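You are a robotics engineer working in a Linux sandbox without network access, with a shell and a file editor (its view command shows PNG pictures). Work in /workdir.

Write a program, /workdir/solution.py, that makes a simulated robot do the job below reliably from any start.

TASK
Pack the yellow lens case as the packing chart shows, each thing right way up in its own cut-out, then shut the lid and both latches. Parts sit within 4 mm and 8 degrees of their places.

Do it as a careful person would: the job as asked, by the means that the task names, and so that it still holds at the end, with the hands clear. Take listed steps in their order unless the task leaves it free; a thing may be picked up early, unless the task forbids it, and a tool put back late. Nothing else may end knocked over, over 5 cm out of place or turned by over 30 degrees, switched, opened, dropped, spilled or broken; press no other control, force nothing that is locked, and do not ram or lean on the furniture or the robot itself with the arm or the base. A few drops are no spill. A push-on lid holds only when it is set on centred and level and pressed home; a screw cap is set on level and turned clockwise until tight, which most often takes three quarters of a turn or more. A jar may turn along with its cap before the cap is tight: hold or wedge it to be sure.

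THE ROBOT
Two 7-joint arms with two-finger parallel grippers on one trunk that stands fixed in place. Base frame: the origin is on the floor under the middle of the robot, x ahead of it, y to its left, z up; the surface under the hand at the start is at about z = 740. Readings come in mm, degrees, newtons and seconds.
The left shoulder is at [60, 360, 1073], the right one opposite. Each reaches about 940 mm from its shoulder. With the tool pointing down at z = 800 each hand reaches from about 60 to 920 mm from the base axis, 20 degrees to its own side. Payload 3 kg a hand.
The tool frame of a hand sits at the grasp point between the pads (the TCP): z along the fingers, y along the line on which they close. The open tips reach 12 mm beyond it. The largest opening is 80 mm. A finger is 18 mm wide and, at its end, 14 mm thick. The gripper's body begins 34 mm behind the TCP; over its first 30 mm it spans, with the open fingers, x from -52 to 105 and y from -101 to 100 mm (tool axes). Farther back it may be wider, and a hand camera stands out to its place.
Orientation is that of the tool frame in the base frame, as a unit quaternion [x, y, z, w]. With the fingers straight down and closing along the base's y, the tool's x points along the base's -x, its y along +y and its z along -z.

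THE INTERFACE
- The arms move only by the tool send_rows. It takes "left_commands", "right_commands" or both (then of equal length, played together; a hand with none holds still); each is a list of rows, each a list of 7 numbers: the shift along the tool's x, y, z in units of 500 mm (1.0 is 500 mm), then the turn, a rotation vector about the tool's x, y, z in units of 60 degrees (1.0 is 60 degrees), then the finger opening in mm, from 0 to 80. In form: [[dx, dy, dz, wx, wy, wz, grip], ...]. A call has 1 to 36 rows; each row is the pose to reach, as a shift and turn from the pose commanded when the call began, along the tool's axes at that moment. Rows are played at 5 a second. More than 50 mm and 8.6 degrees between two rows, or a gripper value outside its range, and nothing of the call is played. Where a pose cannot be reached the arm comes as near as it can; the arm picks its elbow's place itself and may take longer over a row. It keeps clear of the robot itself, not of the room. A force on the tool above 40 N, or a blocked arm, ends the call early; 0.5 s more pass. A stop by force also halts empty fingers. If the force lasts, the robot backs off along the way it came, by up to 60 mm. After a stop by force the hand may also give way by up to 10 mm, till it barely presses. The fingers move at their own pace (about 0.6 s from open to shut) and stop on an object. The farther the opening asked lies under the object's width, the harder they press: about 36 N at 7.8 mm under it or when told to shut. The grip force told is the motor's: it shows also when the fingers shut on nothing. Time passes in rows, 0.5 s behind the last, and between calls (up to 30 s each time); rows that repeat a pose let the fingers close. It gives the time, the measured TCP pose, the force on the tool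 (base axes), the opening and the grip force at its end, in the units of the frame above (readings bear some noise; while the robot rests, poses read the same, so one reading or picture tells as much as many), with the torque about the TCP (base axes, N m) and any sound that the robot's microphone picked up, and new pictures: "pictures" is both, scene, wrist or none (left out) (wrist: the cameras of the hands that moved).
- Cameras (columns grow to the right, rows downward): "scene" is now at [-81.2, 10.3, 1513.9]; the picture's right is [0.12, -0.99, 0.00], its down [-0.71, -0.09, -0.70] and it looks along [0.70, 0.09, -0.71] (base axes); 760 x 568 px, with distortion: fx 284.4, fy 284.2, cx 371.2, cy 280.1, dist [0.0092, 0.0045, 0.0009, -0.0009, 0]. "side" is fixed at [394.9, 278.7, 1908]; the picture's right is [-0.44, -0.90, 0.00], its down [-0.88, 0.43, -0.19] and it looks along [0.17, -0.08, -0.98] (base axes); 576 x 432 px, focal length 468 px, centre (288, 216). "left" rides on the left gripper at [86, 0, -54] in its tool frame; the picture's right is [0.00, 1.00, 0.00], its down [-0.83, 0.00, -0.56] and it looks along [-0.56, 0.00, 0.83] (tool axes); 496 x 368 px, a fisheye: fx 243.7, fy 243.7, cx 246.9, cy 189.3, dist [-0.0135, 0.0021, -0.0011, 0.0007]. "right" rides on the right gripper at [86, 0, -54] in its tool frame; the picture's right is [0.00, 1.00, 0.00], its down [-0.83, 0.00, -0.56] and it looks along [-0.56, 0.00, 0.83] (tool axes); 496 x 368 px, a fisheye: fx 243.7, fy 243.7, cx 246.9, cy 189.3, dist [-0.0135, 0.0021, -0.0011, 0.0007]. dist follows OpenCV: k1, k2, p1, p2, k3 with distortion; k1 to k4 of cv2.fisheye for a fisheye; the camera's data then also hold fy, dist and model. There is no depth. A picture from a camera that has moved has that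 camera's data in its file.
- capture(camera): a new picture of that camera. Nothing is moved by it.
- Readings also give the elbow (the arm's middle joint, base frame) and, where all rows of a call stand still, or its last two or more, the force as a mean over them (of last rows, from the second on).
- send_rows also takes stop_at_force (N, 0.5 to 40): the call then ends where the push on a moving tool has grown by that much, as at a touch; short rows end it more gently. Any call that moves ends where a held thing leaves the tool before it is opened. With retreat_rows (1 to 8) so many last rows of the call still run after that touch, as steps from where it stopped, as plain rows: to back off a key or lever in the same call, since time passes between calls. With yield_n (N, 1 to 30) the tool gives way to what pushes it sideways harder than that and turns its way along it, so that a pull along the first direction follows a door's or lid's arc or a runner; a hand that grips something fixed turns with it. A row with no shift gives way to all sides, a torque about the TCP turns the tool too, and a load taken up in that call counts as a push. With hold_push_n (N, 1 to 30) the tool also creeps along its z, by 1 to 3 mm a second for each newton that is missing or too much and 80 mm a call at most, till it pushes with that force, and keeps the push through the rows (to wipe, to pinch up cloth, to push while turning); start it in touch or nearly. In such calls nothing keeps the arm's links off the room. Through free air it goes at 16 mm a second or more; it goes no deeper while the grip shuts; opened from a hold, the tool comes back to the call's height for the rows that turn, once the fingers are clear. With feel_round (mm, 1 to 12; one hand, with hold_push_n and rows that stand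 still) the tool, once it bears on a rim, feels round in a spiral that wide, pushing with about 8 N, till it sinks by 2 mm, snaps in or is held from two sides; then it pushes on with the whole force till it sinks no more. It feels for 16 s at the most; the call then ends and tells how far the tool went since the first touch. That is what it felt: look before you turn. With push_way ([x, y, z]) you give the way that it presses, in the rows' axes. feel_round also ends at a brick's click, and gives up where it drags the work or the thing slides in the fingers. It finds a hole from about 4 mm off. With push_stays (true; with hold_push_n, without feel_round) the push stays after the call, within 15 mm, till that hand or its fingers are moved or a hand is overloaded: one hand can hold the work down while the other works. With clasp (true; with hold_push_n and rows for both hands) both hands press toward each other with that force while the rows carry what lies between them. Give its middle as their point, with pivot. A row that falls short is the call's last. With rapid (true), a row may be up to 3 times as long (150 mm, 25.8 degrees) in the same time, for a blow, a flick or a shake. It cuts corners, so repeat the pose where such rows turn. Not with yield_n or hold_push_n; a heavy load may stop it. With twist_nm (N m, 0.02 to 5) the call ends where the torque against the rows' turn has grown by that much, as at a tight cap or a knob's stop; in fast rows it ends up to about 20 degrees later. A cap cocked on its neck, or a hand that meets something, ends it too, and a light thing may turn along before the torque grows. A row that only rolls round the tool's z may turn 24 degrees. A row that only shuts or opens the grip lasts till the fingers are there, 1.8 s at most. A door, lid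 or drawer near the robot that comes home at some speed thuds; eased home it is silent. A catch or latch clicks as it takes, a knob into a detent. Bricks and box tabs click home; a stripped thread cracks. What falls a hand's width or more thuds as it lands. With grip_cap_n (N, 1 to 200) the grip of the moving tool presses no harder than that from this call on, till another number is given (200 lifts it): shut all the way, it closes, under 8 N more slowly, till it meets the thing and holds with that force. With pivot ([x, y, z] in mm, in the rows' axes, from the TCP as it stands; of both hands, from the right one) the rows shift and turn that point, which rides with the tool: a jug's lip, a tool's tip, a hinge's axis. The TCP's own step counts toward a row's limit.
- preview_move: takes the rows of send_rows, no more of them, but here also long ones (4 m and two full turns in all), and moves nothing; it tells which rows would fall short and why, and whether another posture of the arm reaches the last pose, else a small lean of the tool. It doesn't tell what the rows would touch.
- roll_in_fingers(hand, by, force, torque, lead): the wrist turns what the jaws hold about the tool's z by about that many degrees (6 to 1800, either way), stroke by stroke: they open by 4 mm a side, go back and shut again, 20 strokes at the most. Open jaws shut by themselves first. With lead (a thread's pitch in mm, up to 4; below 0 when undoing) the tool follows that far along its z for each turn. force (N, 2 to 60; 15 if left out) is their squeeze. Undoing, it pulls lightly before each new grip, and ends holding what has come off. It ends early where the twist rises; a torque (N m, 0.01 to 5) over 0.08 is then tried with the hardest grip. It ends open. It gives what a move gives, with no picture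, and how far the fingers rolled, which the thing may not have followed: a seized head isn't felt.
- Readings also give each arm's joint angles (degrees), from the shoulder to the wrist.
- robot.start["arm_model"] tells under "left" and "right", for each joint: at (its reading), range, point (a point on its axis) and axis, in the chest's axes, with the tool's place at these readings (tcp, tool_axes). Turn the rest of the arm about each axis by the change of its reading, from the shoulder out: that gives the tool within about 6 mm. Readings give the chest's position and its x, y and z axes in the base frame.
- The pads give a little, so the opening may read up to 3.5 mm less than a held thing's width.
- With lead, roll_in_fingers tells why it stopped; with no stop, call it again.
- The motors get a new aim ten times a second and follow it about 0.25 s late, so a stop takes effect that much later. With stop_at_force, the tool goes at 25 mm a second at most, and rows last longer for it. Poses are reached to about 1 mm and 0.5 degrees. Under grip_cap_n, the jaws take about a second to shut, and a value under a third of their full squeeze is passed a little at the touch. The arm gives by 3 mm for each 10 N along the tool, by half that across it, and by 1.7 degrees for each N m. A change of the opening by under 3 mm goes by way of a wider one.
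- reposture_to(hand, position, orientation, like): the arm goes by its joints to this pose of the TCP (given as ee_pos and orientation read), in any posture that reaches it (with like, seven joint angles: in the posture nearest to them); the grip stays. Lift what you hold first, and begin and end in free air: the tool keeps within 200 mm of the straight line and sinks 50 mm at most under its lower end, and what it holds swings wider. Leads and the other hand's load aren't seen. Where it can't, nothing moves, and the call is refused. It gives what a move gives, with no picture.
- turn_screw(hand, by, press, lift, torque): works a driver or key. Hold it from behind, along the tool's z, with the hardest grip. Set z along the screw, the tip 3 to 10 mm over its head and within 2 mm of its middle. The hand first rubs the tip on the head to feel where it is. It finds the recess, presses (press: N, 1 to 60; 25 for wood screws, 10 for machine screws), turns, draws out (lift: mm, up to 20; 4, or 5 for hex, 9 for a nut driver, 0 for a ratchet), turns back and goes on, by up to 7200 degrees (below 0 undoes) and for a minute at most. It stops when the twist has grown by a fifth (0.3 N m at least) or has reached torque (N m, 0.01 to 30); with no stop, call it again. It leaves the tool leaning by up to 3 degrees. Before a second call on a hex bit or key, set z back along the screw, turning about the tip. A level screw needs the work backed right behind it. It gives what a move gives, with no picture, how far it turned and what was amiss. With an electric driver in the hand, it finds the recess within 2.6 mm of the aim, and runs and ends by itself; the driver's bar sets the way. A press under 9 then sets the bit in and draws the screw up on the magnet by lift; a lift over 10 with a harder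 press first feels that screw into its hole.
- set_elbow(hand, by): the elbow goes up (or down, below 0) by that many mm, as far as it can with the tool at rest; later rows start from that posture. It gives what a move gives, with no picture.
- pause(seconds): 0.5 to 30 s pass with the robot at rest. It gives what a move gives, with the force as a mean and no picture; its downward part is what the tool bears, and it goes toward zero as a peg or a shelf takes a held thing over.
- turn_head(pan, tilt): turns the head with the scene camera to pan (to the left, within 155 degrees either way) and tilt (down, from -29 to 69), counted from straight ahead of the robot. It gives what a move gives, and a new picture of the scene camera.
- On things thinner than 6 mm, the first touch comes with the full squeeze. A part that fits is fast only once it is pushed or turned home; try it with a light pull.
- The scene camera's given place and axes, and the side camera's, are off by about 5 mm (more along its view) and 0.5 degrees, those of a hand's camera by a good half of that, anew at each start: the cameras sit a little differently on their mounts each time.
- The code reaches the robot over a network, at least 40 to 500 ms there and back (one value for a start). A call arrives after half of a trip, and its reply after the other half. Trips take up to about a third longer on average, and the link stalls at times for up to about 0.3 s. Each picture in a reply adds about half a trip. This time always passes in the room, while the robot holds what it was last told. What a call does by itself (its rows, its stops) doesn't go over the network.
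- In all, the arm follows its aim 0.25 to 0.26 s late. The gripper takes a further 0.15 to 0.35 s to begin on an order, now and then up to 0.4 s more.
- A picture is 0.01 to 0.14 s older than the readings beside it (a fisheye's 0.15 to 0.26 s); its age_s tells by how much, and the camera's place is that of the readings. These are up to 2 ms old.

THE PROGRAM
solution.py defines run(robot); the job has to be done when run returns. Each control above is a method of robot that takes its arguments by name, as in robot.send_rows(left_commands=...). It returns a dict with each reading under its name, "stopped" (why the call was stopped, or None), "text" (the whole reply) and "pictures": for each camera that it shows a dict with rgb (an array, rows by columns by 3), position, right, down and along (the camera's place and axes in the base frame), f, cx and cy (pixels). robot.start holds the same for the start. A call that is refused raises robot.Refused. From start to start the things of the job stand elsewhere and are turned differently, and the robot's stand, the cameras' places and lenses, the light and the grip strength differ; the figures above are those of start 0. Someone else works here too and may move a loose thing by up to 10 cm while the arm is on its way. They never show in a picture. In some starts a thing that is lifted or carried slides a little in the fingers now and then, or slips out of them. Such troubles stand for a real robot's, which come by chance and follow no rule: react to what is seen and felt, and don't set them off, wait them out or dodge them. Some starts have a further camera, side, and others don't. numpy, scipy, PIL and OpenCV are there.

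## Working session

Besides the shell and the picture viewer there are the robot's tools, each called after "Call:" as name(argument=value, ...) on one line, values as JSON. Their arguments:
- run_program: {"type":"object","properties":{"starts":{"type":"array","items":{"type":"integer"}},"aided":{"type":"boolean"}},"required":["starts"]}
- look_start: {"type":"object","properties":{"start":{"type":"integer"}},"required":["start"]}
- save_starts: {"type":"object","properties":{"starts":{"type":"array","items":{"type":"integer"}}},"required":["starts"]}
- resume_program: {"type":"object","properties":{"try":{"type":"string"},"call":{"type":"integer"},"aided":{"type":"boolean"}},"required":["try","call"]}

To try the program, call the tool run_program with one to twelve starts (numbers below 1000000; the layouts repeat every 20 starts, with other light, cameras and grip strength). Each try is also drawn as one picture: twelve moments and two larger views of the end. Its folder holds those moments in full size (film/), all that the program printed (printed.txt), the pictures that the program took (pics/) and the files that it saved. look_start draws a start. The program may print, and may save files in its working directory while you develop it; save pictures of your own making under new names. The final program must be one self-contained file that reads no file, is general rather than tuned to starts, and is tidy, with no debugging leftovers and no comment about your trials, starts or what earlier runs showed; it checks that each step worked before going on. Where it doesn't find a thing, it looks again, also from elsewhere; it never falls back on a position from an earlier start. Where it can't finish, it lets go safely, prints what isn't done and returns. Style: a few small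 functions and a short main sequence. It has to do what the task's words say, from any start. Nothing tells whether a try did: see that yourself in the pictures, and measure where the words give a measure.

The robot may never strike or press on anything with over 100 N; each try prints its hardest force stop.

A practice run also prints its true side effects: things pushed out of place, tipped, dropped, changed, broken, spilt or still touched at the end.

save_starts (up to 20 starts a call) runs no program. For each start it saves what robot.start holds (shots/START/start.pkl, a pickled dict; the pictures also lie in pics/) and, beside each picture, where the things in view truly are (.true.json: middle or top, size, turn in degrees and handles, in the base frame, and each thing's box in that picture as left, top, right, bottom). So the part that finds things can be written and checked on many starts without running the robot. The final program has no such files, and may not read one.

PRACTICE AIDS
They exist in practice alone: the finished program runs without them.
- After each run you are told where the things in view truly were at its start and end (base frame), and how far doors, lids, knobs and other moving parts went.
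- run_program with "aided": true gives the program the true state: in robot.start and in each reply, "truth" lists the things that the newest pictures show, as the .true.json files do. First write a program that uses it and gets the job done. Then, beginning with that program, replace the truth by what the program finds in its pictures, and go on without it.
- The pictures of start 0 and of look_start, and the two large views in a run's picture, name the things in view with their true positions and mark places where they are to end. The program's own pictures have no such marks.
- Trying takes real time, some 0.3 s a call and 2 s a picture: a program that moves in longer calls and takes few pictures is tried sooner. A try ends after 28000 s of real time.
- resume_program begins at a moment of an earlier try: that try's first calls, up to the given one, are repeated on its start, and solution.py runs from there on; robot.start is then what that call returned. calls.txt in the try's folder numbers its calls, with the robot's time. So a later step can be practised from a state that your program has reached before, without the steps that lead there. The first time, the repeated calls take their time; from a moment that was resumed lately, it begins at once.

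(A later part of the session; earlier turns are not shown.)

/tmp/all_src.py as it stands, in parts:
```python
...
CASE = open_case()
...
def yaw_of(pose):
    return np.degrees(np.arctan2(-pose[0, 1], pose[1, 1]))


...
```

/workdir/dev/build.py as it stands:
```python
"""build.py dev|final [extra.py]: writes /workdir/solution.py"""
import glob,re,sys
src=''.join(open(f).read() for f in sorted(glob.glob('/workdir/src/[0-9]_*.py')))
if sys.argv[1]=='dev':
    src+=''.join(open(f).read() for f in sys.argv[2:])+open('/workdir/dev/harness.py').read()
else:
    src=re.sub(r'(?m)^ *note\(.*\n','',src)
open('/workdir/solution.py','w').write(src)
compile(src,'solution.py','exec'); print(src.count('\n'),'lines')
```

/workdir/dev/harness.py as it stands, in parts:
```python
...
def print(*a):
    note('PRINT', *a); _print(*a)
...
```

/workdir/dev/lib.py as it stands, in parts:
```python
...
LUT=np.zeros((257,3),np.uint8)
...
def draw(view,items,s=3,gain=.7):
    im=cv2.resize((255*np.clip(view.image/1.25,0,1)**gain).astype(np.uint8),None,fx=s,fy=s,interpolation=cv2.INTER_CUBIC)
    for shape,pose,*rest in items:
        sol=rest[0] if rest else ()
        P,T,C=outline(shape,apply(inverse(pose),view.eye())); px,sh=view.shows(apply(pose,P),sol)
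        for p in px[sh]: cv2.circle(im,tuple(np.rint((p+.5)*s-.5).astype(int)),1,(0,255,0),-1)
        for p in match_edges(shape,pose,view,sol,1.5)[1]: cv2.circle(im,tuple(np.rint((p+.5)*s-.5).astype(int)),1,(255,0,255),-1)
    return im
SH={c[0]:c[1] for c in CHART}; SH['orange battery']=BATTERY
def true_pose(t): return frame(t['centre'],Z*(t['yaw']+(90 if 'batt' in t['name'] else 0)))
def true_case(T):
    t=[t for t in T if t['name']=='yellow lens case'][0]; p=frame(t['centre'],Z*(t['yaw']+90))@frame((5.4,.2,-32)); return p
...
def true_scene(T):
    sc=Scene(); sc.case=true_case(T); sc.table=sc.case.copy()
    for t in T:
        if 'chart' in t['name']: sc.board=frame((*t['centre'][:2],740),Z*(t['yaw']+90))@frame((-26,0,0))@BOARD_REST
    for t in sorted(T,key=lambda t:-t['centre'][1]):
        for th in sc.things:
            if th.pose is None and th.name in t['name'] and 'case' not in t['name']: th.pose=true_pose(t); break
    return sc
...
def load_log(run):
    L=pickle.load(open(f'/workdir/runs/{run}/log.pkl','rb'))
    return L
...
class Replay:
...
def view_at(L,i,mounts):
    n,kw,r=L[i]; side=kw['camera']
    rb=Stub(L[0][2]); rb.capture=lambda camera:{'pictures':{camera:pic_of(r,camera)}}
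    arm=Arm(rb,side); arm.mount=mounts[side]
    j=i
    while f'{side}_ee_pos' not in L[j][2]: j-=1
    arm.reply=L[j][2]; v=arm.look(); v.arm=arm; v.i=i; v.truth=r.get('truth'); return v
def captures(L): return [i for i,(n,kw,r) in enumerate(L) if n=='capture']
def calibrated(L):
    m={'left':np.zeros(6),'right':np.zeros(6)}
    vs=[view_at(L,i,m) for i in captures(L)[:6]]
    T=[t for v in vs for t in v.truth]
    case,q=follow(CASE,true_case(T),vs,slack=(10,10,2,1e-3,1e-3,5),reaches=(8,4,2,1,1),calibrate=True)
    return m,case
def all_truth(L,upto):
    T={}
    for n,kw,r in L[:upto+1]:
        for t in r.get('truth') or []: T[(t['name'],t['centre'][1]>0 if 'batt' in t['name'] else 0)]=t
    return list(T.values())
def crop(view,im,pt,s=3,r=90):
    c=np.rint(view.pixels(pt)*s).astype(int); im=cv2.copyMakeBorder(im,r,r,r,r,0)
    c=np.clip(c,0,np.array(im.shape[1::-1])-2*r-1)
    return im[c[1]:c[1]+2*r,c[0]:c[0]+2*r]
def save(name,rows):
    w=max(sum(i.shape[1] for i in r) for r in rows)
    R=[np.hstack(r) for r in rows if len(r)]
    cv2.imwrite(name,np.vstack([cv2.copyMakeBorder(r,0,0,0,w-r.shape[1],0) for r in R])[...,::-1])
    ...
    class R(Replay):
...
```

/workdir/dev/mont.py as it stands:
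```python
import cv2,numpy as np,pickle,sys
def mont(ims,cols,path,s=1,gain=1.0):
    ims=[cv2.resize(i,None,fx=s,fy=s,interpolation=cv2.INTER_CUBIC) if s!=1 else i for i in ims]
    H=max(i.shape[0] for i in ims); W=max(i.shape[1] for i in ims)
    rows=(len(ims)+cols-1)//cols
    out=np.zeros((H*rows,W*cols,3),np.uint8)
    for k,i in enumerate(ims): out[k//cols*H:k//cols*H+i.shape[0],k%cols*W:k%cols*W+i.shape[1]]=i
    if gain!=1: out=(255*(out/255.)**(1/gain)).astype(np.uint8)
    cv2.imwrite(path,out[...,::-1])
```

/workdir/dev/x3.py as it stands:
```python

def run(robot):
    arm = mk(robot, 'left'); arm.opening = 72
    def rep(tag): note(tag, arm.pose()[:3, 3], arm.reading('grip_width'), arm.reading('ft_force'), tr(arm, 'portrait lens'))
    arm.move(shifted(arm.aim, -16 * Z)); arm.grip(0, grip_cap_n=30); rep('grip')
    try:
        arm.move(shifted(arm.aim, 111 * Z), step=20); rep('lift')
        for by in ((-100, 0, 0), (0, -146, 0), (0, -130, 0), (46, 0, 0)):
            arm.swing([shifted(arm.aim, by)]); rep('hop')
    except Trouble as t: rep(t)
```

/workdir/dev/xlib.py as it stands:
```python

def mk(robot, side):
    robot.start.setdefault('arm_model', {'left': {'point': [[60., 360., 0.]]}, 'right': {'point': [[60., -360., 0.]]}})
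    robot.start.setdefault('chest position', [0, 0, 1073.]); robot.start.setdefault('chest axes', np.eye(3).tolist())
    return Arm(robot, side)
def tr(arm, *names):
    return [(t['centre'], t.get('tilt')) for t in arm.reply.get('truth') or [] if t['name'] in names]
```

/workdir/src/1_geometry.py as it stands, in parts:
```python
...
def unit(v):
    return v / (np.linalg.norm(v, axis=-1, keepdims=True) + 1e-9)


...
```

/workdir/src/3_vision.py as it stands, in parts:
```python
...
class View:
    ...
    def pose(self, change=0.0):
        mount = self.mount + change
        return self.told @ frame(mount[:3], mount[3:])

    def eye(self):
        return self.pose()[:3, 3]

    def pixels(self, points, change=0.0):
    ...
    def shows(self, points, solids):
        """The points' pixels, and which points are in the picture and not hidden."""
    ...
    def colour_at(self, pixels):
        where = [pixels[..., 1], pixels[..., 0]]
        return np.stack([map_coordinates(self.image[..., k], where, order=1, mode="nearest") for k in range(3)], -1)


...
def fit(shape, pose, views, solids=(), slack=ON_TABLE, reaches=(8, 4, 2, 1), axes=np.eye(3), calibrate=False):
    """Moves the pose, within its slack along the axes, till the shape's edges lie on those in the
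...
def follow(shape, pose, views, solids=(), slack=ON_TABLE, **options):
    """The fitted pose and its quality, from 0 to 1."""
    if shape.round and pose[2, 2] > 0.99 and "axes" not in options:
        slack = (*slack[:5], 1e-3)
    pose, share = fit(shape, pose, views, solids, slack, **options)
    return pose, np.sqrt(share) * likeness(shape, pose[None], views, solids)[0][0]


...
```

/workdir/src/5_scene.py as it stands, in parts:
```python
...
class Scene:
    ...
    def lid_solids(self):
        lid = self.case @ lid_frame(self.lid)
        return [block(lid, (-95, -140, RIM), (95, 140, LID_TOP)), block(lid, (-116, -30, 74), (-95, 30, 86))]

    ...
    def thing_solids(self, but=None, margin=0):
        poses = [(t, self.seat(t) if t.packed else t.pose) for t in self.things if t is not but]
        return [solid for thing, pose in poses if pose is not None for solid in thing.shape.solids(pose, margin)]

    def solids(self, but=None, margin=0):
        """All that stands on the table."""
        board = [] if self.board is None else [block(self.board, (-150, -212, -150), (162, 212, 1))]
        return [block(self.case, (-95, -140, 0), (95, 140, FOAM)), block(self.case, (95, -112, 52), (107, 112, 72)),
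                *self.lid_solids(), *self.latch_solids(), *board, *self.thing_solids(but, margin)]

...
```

Call:
resume_program(try="012_start30", call=89, aided=true)

```text
start 30: the program ran to its end; ended at 211 s after 5 calls; force stops 0; side effects: none; picture: runs/013_start30/film.png
truly, at the start (base frame, mm): wide lens middle [862.0, -145.0, 770.0], turned -1.0 degrees; portrait lens middle [762.0, 397.0, 778.0], turned 106.0 degrees; fisheye lens middle [628.0, 373.0, 765.0], turned -41.0 degrees; air blower middle [641.0, -283.0, 783.0], turned 151.0 degrees; flash unit middle [838.0, -302.0, 777.0], turned 39.0 degrees; orange battery middle [621.0, -170.0, 767.0], turned -77.0 degrees; orange battery middle [609.0, 519.0, 767.0], turned -34.0 degrees; filter wallet middle [776.0, 295.0, 769.0], turned -21.0 degrees; card holder middle [511.0, -63.0, 763.0], turned -87.0 degrees; lens brush middle [763.0, 566.0, 751.0], turned -171.0 degrees; left lens case latch middle [531.0, 183.0, 776.0], turned to 70.0 degrees (shut 0.0, open 70.0); yellow lens case middle [657.0, 98.0, 772.0], turned -90.0 degrees; right lens case latch middle [531.0, 13.0, 776.0], turned to 70.0 degrees (shut 0.0, open 70.0); lens case lid middle [813.0, 98.0, 898.0], turned to 100.0 degrees (shut 0.0, open 100.0)
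truly, at the end (base frame, mm): wide lens middle [862.0, -145.0, 770.0], turned -1.0 degrees; portrait lens middle [674.0, 418.0, 765.0], turned 173.0 degrees; fisheye lens middle [709.0, 51.0, 801.0], turned -30.0 degrees; air blower middle [708.0, -7.0, 793.0], turned 143.0 degrees; flash unit middle [838.0, -302.0, 777.0], turned 39.0 degrees; orange battery middle [621.0, -170.0, 767.0], turned -77.0 degrees; orange battery middle [609.0, 519.0, 767.0], turned -34.0 degrees; filter wallet middle [776.0, 295.0, 769.0], turned -21.0 degrees; card holder middle [511.0, -63.0, 763.0], turned -87.0 degrees; lens brush middle [763.0, 566.0, 751.0], turned -171.0 degrees; left lens case latch middle [531.0, 183.0, 776.0], turned to 70.0 degrees (shut 0.0, open 70.0); yellow lens case middle [657.0, 98.0, 772.0], turned -90.0 degrees; lens case lid middle [813.0, 98.0, 898.0], turned to 100.0 degrees (shut 0.0, open 100.0); right lens case latch middle [531.0, 13.0, 776.0], turned to 70.0 degrees (shut 0.0, open 70.0); packing chart middle [973.0, 468.0, 873.0], turned -91.0 degrees
truly, parts that move: left lens case latch turns from 0 (shut) to 70 (open) degrees: 70 at the start, 70 to 70 on the way, 70 at the end; right lens case latch turns from 0 (shut) to 70 (open) degrees: 70 at the start, 70 to 70 on the way, 70 at the end; lens case lid turns from 0 (shut) to 100 (open) degrees: 100 at the start, 100 to 100 on the way, 100 at the end
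```

```bash
cd /workdir; cat runs/013_start30/notes.txt | cut -c1-220
```

```text
#2 204s grip [763. 399. 794.] 48.80 [0.8, -1.3, -1.2] [([763.0, 399.0, 778.0], 0)]
#3 206s lift [761.  397.8 906.5] 48.80 [0.5, 1.0, -2.3] [([761.0, 398.0, 891.0], 0)]
#4 208s hop [662.9 399.1 905.6] 48.80 [-1.0, -0.2, -1.4] [([663.0, 399.0, 890.0], 0)]
#5 210s STOP stopped (left hand): the held thing left the tool; the commanded pose is now the measured one
#5 210s the left arm stopped: stopped (left hand): the held thing left the tool; the commanded pose is now the measured one [663.6 252.5 905.9] 36.30 [-0.9, 0.1, -0.9] [([674.0, 418.0, 765.0], 90)]
#5 210s cpu 0.02
```

```bash
cd /workdir; sed -i "s/grip_cap_n=30/grip_cap_n=200/; s/arm.reading('grip_width'), /arm.reading('grip_width'), arm.reading('grip_force'), /" dev/x3.py; python3 dev/build.py dev dev/xlib.py dev/x3.py
```

```text
1315 lines
```

Call:
resume_program(try="012_start30", call=89, aided=true)

```text
start 30: the program ran to its end; ended at 206 s after 3 calls; force stops 0; side effects: none; picture: runs/014_start30/film.png
truly, at the start (base frame, mm): wide lens middle [862.0, -145.0, 770.0], turned -1.0 degrees; portrait lens middle [762.0, 397.0, 778.0], turned 106.0 degrees; fisheye lens middle [628.0, 373.0, 765.0], turned -41.0 degrees; air blower middle [641.0, -283.0, 783.0], turned 151.0 degrees; flash unit middle [838.0, -302.0, 777.0], turned 39.0 degrees; orange battery middle [621.0, -170.0, 767.0], turned -77.0 degrees; orange battery middle [609.0, 519.0, 767.0], turned -34.0 degrees; filter wallet middle [776.0, 295.0, 769.0], turned -21.0 degrees; card holder middle [511.0, -63.0, 763.0], turned -87.0 degrees; lens brush middle [763.0, 566.0, 751.0], turned -171.0 degrees; left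 lens case latch middle [531.0, 183.0, 776.0], turned to 70.0 degrees (shut 0.0, open 70.0); yellow lens case middle [657.0, 98.0, 772.0], turned -90.0 degrees; right lens case latch middle [531.0, 13.0, 776.0], turned to 70.0 degrees (shut 0.0, open 70.0); lens case lid middle [813.0, 98.0, 898.0], turned to 100.0 degrees (shut 0.0, open 100.0)
truly, at the end (base frame, mm): wide lens middle [862.0, -145.0, 770.0], turned -1.0 degrees; portrait lens middle [765.0, 397.0, 778.0], turned 105.0 degrees; fisheye lens middle [709.0, 51.0, 801.0], turned -30.0 degrees; air blower middle [708.0, -7.0, 793.0], turned 143.0 degrees; flash unit middle [838.0, -302.0, 777.0], turned 39.0 degrees; orange battery middle [621.0, -170.0, 767.0], turned -77.0 degrees; orange battery middle [609.0, 519.0, 767.0], turned -34.0 degrees; filter wallet middle [776.0, 295.0, 769.0], turned -21.0 degrees; card holder middle [511.0, -63.0, 763.0], turned -87.0 degrees; lens brush middle [763.0, 566.0, 751.0], turned -171.0 degrees; packing chart middle [973.0, 468.0, 873.0], turned -91.0 degrees; lens case lid middle [813.0, 98.0, 898.0], turned to 100.0 degrees (shut 0.0, open 100.0); left lens case latch middle [531.0, 183.0, 776.0], turned to 70.0 degrees (shut 0.0, open 70.0); yellow lens case middle [657.0, 98.0, 772.0], turned -90.0 degrees
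truly, parts that move: left lens case latch turns from 0 (shut) to 70 (open) degrees: 70 at the start, 70 to 70 on the way, 70 at the end; right lens case latch turns from 0 (shut) to 70 (open) degrees: 70 at the start, 70 to 70 on the way, 70 at the end; lens case lid turns from 0 (shut) to 100 (open) degrees: 100 at the start, 100 to 100 on the way, 100 at the end
```

```bash
cd /workdir; cat runs/014_start30/notes.txt | cut -c1-220
```

```text
#2 203s grip [763.3 399.5 794.2] 49.00 40.50 [-0.5, 0.3, -0.7] [([763.0, 399.0, 778.0], 0)]
#3 205s STOP stopped in row 7 (left hand): the held thing left the tool; the commanded pose is now the measured one
#3 205s the left arm stopped: stopped in row 7 (left hand): the held thing left the tool; the commanded pose is now the measured one [761.  396.4 902.4] 0.10 32.00 [0.4, 1.0, -0.1] [([765.0, 397.0, 778.0], 0)]
#3 205s cpu 0.01
```

```bash
cd /workdir; cat > /tmp/t20.py <<'E'
exec(open('/workdir/dev/lib.py').read())
best={}
for run in ('012_start21','012_start32','012_start28','012_start23'):
    L=load_log(run); m,case=calibrated(L)
    for i in captures(L):
        v=None
        for t in L[i][2]['truth']:
            n=t['name']
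            if n not in('orange battery','filter wallet','card holder','lens brush','flash unit'): continue
            p=true_pose(t); eye=np.array(next(iter(L[i][2]['pictures'].values()))['position']); d=eye-p[:3,3]
            if np.linalg.norm(d)>260 or p[2,3]>790: continue
            v=v or view_at(L,i,m); sh=SH[n]; sc=true_scene(all_truth(L,i)); sol=sc.solids()[:6]
            for fi,(ax,sg) in enumerate(((1,1),(1,-1),(0,1),(0,-1),(2,1))):
                nrm=p[:3,ax]*sg; c=p[:3,3]+nrm*sh.size[ax]/2; f=unit(eye-c)@nrm/np.linalg.norm(eye-c)
                u=np.cross(Z,nrm) if ax<2 else p[:3,0]; w=Z if ax<2 else p[:3,1]
                su,sw=(sh.size[1-ax],sh.size[2]) if ax<2 else sh.size[:2]
                cs=np.array([c+a*u*su/2+b*w*sw/2 for a in(-1,0,1) for b in(-1,0,1)])
                if v.shows(cs,sol)[1].all() and f>best.get((n,fi),(0,))[0]:
                    a,b=np.meshgrid(np.arange(-su/2-4,su/2+4,1/3),np.arange(42,-42,-1/3))
                    im=v.colour_at(v.pixels(c+a[...,None]*u+b[...,None]*w)); im[np.abs(b)>sw/2+4]=0
                    best[n,fi]=(f,(255*np.clip(im/1.25,0,1)**.7).astype(np.uint8))
save('/tmp/a.png',[[best[n,fi][1] for fi in range(5) if (n,fi) in best] for n in('orange battery','filter wallet','card holder','lens brush','flash unit')])
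print(sorted(best))
E
python3 /tmp/t20.py
```

```text
[('card holder', 0), ('card holder', 1), ('card holder', 2), ('card holder', 3), ('card holder', 4), ('filter wallet', 0), ('filter wallet', 2), ('filter wallet', 3), ('filter wallet', 4), ('flash unit', 0), ('flash unit', 1), ('flash unit', 2), ('flash unit', 3), ('flash unit', 4), ('lens brush', 0), ('lens brush', 2), ('lens brush', 3), ('lens brush', 4), ('orange battery', 0), ('orange battery', 1), ('orange battery', 2), ('orange battery', 3), ('orange battery', 4)]
```

View /tmp/a.png

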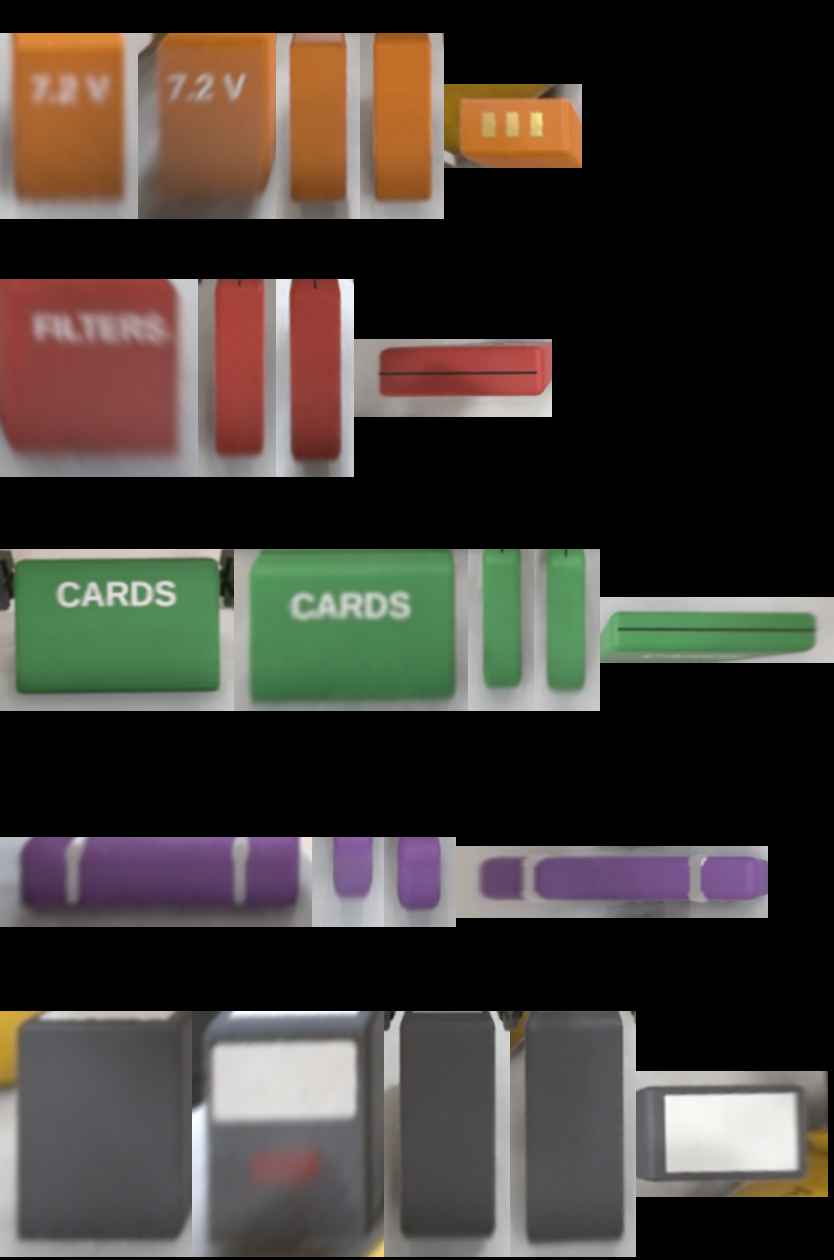

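```bash
cd /workdir
cat > /tmp/t21.py <<'E'
exec(open('/workdir/dev/lib.py').read())
L=load_log('012_start30'); m,case=calibrated(L); R=[]
for i in [c for c in captures(L) if c>95 and c<150]+[90,88]:
    v=view_at(L,i,m); c=np.array([685,442,765.]) if i>95 else np.array([762,397,778.])
    if v.shows(c[None],())[1][0]: R.append((np.linalg.norm(v.eye()-c),i,v,c))
R.sort(key=lambda r:r[0]); print([(r[1],int(r[0])) for r in R])
rows=[[],[]]
for d,i,v,c in R[:6]:
    s=2 if d<200 else 3
    rows[0].append(crop(v,draw(v,[],s),c,s,130)); rows[1].append(crop(v,cv2.resize(LUT[v.labels],None,fx=s,fy=s,interpolation=0),c,s,130))
save('/tmp/a.png',rows)
print([t for t in L[101][2]['truth'] if 'portr' in t['name']])
E
python3 /tmp/t21.py
```

```text
[(90, 119), (88, 150), (148, 242), (149, 242), (96, 294), (113, 375), (122, 394), (116, 397), (141, 417), (119, 457), (127, 542), (101, 656), (102, 656)]
[{'name': 'portrait lens', 'centre': [685.0, 442.0, 765.0], 'size': [50.0, 50.0, 76.0], 'yaw': 162.0, 'tilt': 90, 'foot_top_z': [730.0, 800.0]}]
```

View /tmp/a.png

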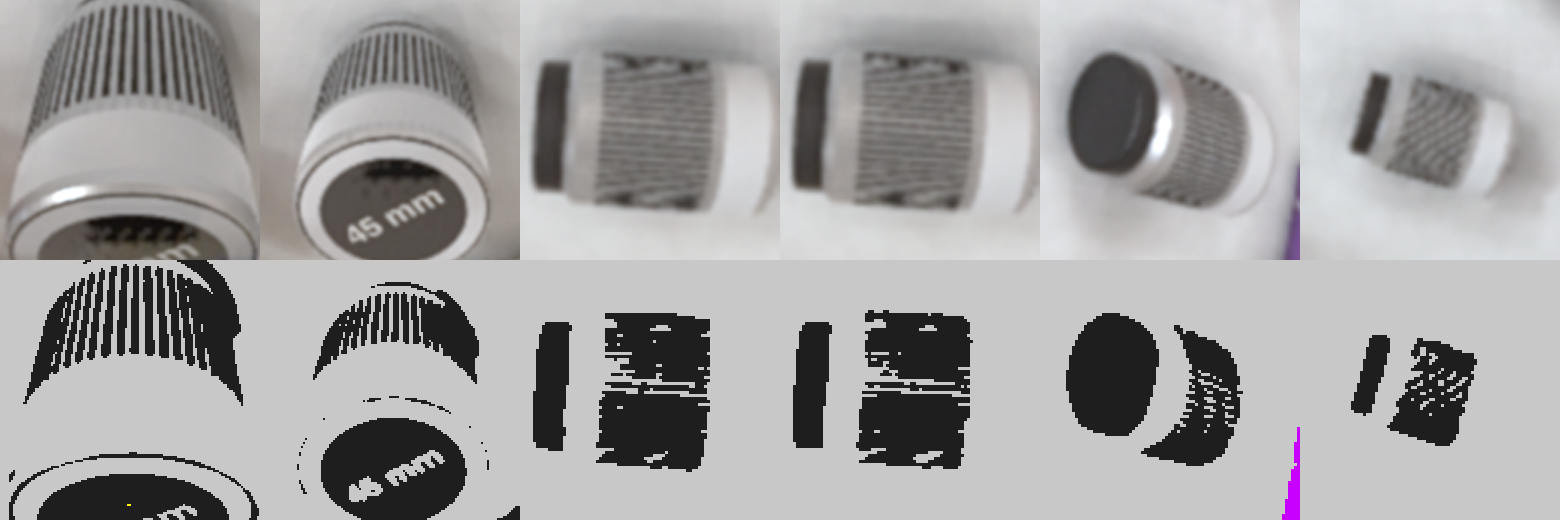

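```bash
cd /workdir; cat > /tmp/t22.py <<'E'
exec(open('/workdir/dev/lib.py').read())
import re
for run in ('012_start28','012_start32'):
    L=load_log(run); m={'left':np.zeros(6),'right':np.zeros(6)}
    vs=[view_at(L,i,m) for i in captures(L)[:6]]; case=true_case([t for v in vs for t in v.truth])
    c,q=follow(CASE,case,vs,slack=(10,10,.2,1e-3,1e-3,5),reaches=(8,4,2,1,1),calibrate=True)
    print(run,q,(c-case)[:3,3],yaw_of(c),m, [round(fit(CASE,c,[v])[1],2) for v in vs], [L[v.i][2]['pictures'][v.arm.side].get('age_s') for v in vs])
    ev=[int(a) for a in re.findall(r'#(\d+) \d+s case',open(f'runs/{run}/notes.txt').read())][1:]
    ims=[]
    for i in ev:
        v=view_at(L,i,m); sc=true_scene(all_truth(L,i)); 
        p,q=follow(CASE,sc.case,[v],sc.thing_solids(None,3)+sc.lid_solids(),(5,5,1e-3,1e-3,1e-3,2),reaches=(5,2,1))
        print(i,v.arm.side[0],'%.0f'%yaw_of(v.arm.pose()),'%.2f'%q,(p-sc.case)[:2,3].round(1),'%.1f'%yaw_of(p),end=' | ')
        if run.endswith('28') and i in (118,139): ims.append(draw(v,[(CASE,sc.case,sc.thing_solids(None,3))],2)[:,100:-100])
    print()
    if ims: save('/tmp/a.png',[ims])
E
python3 /tmp/t22.py
```

```text
012_start28 0.9323898605389777 [-0.13 -0.4   0.07] 0.6899094239622792 {'left': array([ 2.32,  0.38,  1.87, -0.11,  0.38, -0.27]), 'right': array([-1.  ,  0.69,  3.39, -0.01,  0.23, -0.68])} [np.float64(0.95), np.float64(0.96), np.float64(0.94), np.float64(0.95), np.float64(0.95), np.float64(0.91)] [0.181, 0.202, 0.194, 0.211, 0.188, 0.184]
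52 r 31 0.78 [-0.4 -2.2] 0.8 | 59 r 28 0.84 [-0.2 -1.8] 0.5 | 74 l -14 0.82 [-0.6 -1.4] 0.4 | 80 l -14 0.88 [-0.4 -1.7] 0.4 | 93 l 1 0.88 [ 0.4 -1.3] 0.4 | 98 l 1 0.91 [ 0.3 -1.5] 0.4 | 118 r 16 0.78 [ 3.3 -1.5] 0.7 | 123 r 16 0.88 [ 3.3 -2.1] 0.6 | 139 l -90 0.73 [0.6 0.5] 0.2 | 147 l -90 0.87 [0.5 0.4] 0.3 | 159 l -90 0.84 [-0.6 -0.2] 0.3 | 165 l -90 0.88 [-0.8 -0.5] 0.3 | 180 l 0 0.86 [ 0.2 -0.8] 0.5 | 185 l 0 0.87 [ 0.5 -0.9] 0.5 | 200 r 0 0.83 [ 0.7 -1.6] 0.6 | 205 r -0 0.85 [ 1.2 -1.2] 0.6 | 217 r 91 0.77 [1.4 0.6] 0.3 | 223 r 90 0.80 [2.2 0.4] 0.3 | 240 r 180 0.00 [0. 0.] -0.0 | 257 r 91 0.73 [-1.   0.4] 0.6 | 262 r 90 0.77 [-0.3 -0.1] 0.4 | 
012_start32 0.9225791719179085 [ 1.04 -0.07 -0.27] 0.34074720413774434 {'left': array([-1.59,  0.91,  4.84, -0.06,  0.52, -0.14]), 'right': array([-0.15,  0.66, 11.92, -0.09,  0.01, -0.32])} [np.float64(0.94), np.float64(0.98), np.float64(0.94), np.float64(0.92), np.float64(0.94), np.float64(0.85)] [0.241, 0.231, 0.239, 0.238, 0.214, 0.215]
51 r 30 0.77 [ 0.7 -2.1] 0.5 | 56 r 30 0.83 [ 0.8 -1.8] 0.4 | 71 l 0 0.88 [ 1.  -1.1] 0.4 | 76 l 0 0.91 [ 0.9 -1. ] 0.4 | 93 l 0 0.88 [ 1.7 -1.3] 0.4 | 98 l 1 0.91 [ 1.3 -1.1] 0.5 | 115 r 16 0.63 [1.9 0.5] 0.3 | 120 r 16 0.80 [ 2.4 -0. ] 0.3 | 135 l -90 0.81 [ 0.2 -1. ] 0.3 | 140 l -90 0.83 [ 0.4 -0.7] 0.3 | 155 r 90 0.77 [-0.3 -0. ] 0.5 | 160 r 90 0.77 [0.5 0.2] 0.3 | 176 l -89 0.84 [-0.1 -1.2] 0.4 | 181 l -89 0.87 [ 0.1 -1.1] 0.3 | 197 l 0 0.87 [ 1.2 -1.1] 0.3 | 202 l 0 0.87 [ 1.2 -0.6] 0.3 | 216 r 0 0.67 [ 0.6 -1.1] 0.4 | 221 r 0 0.67 [ 0.9 -1. ] 0.4 | 232 r 90 0.56 [1.1 0.3] 0.3 | 238 r 90 0.69 [1.9 0.2] 0.4 | 
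```

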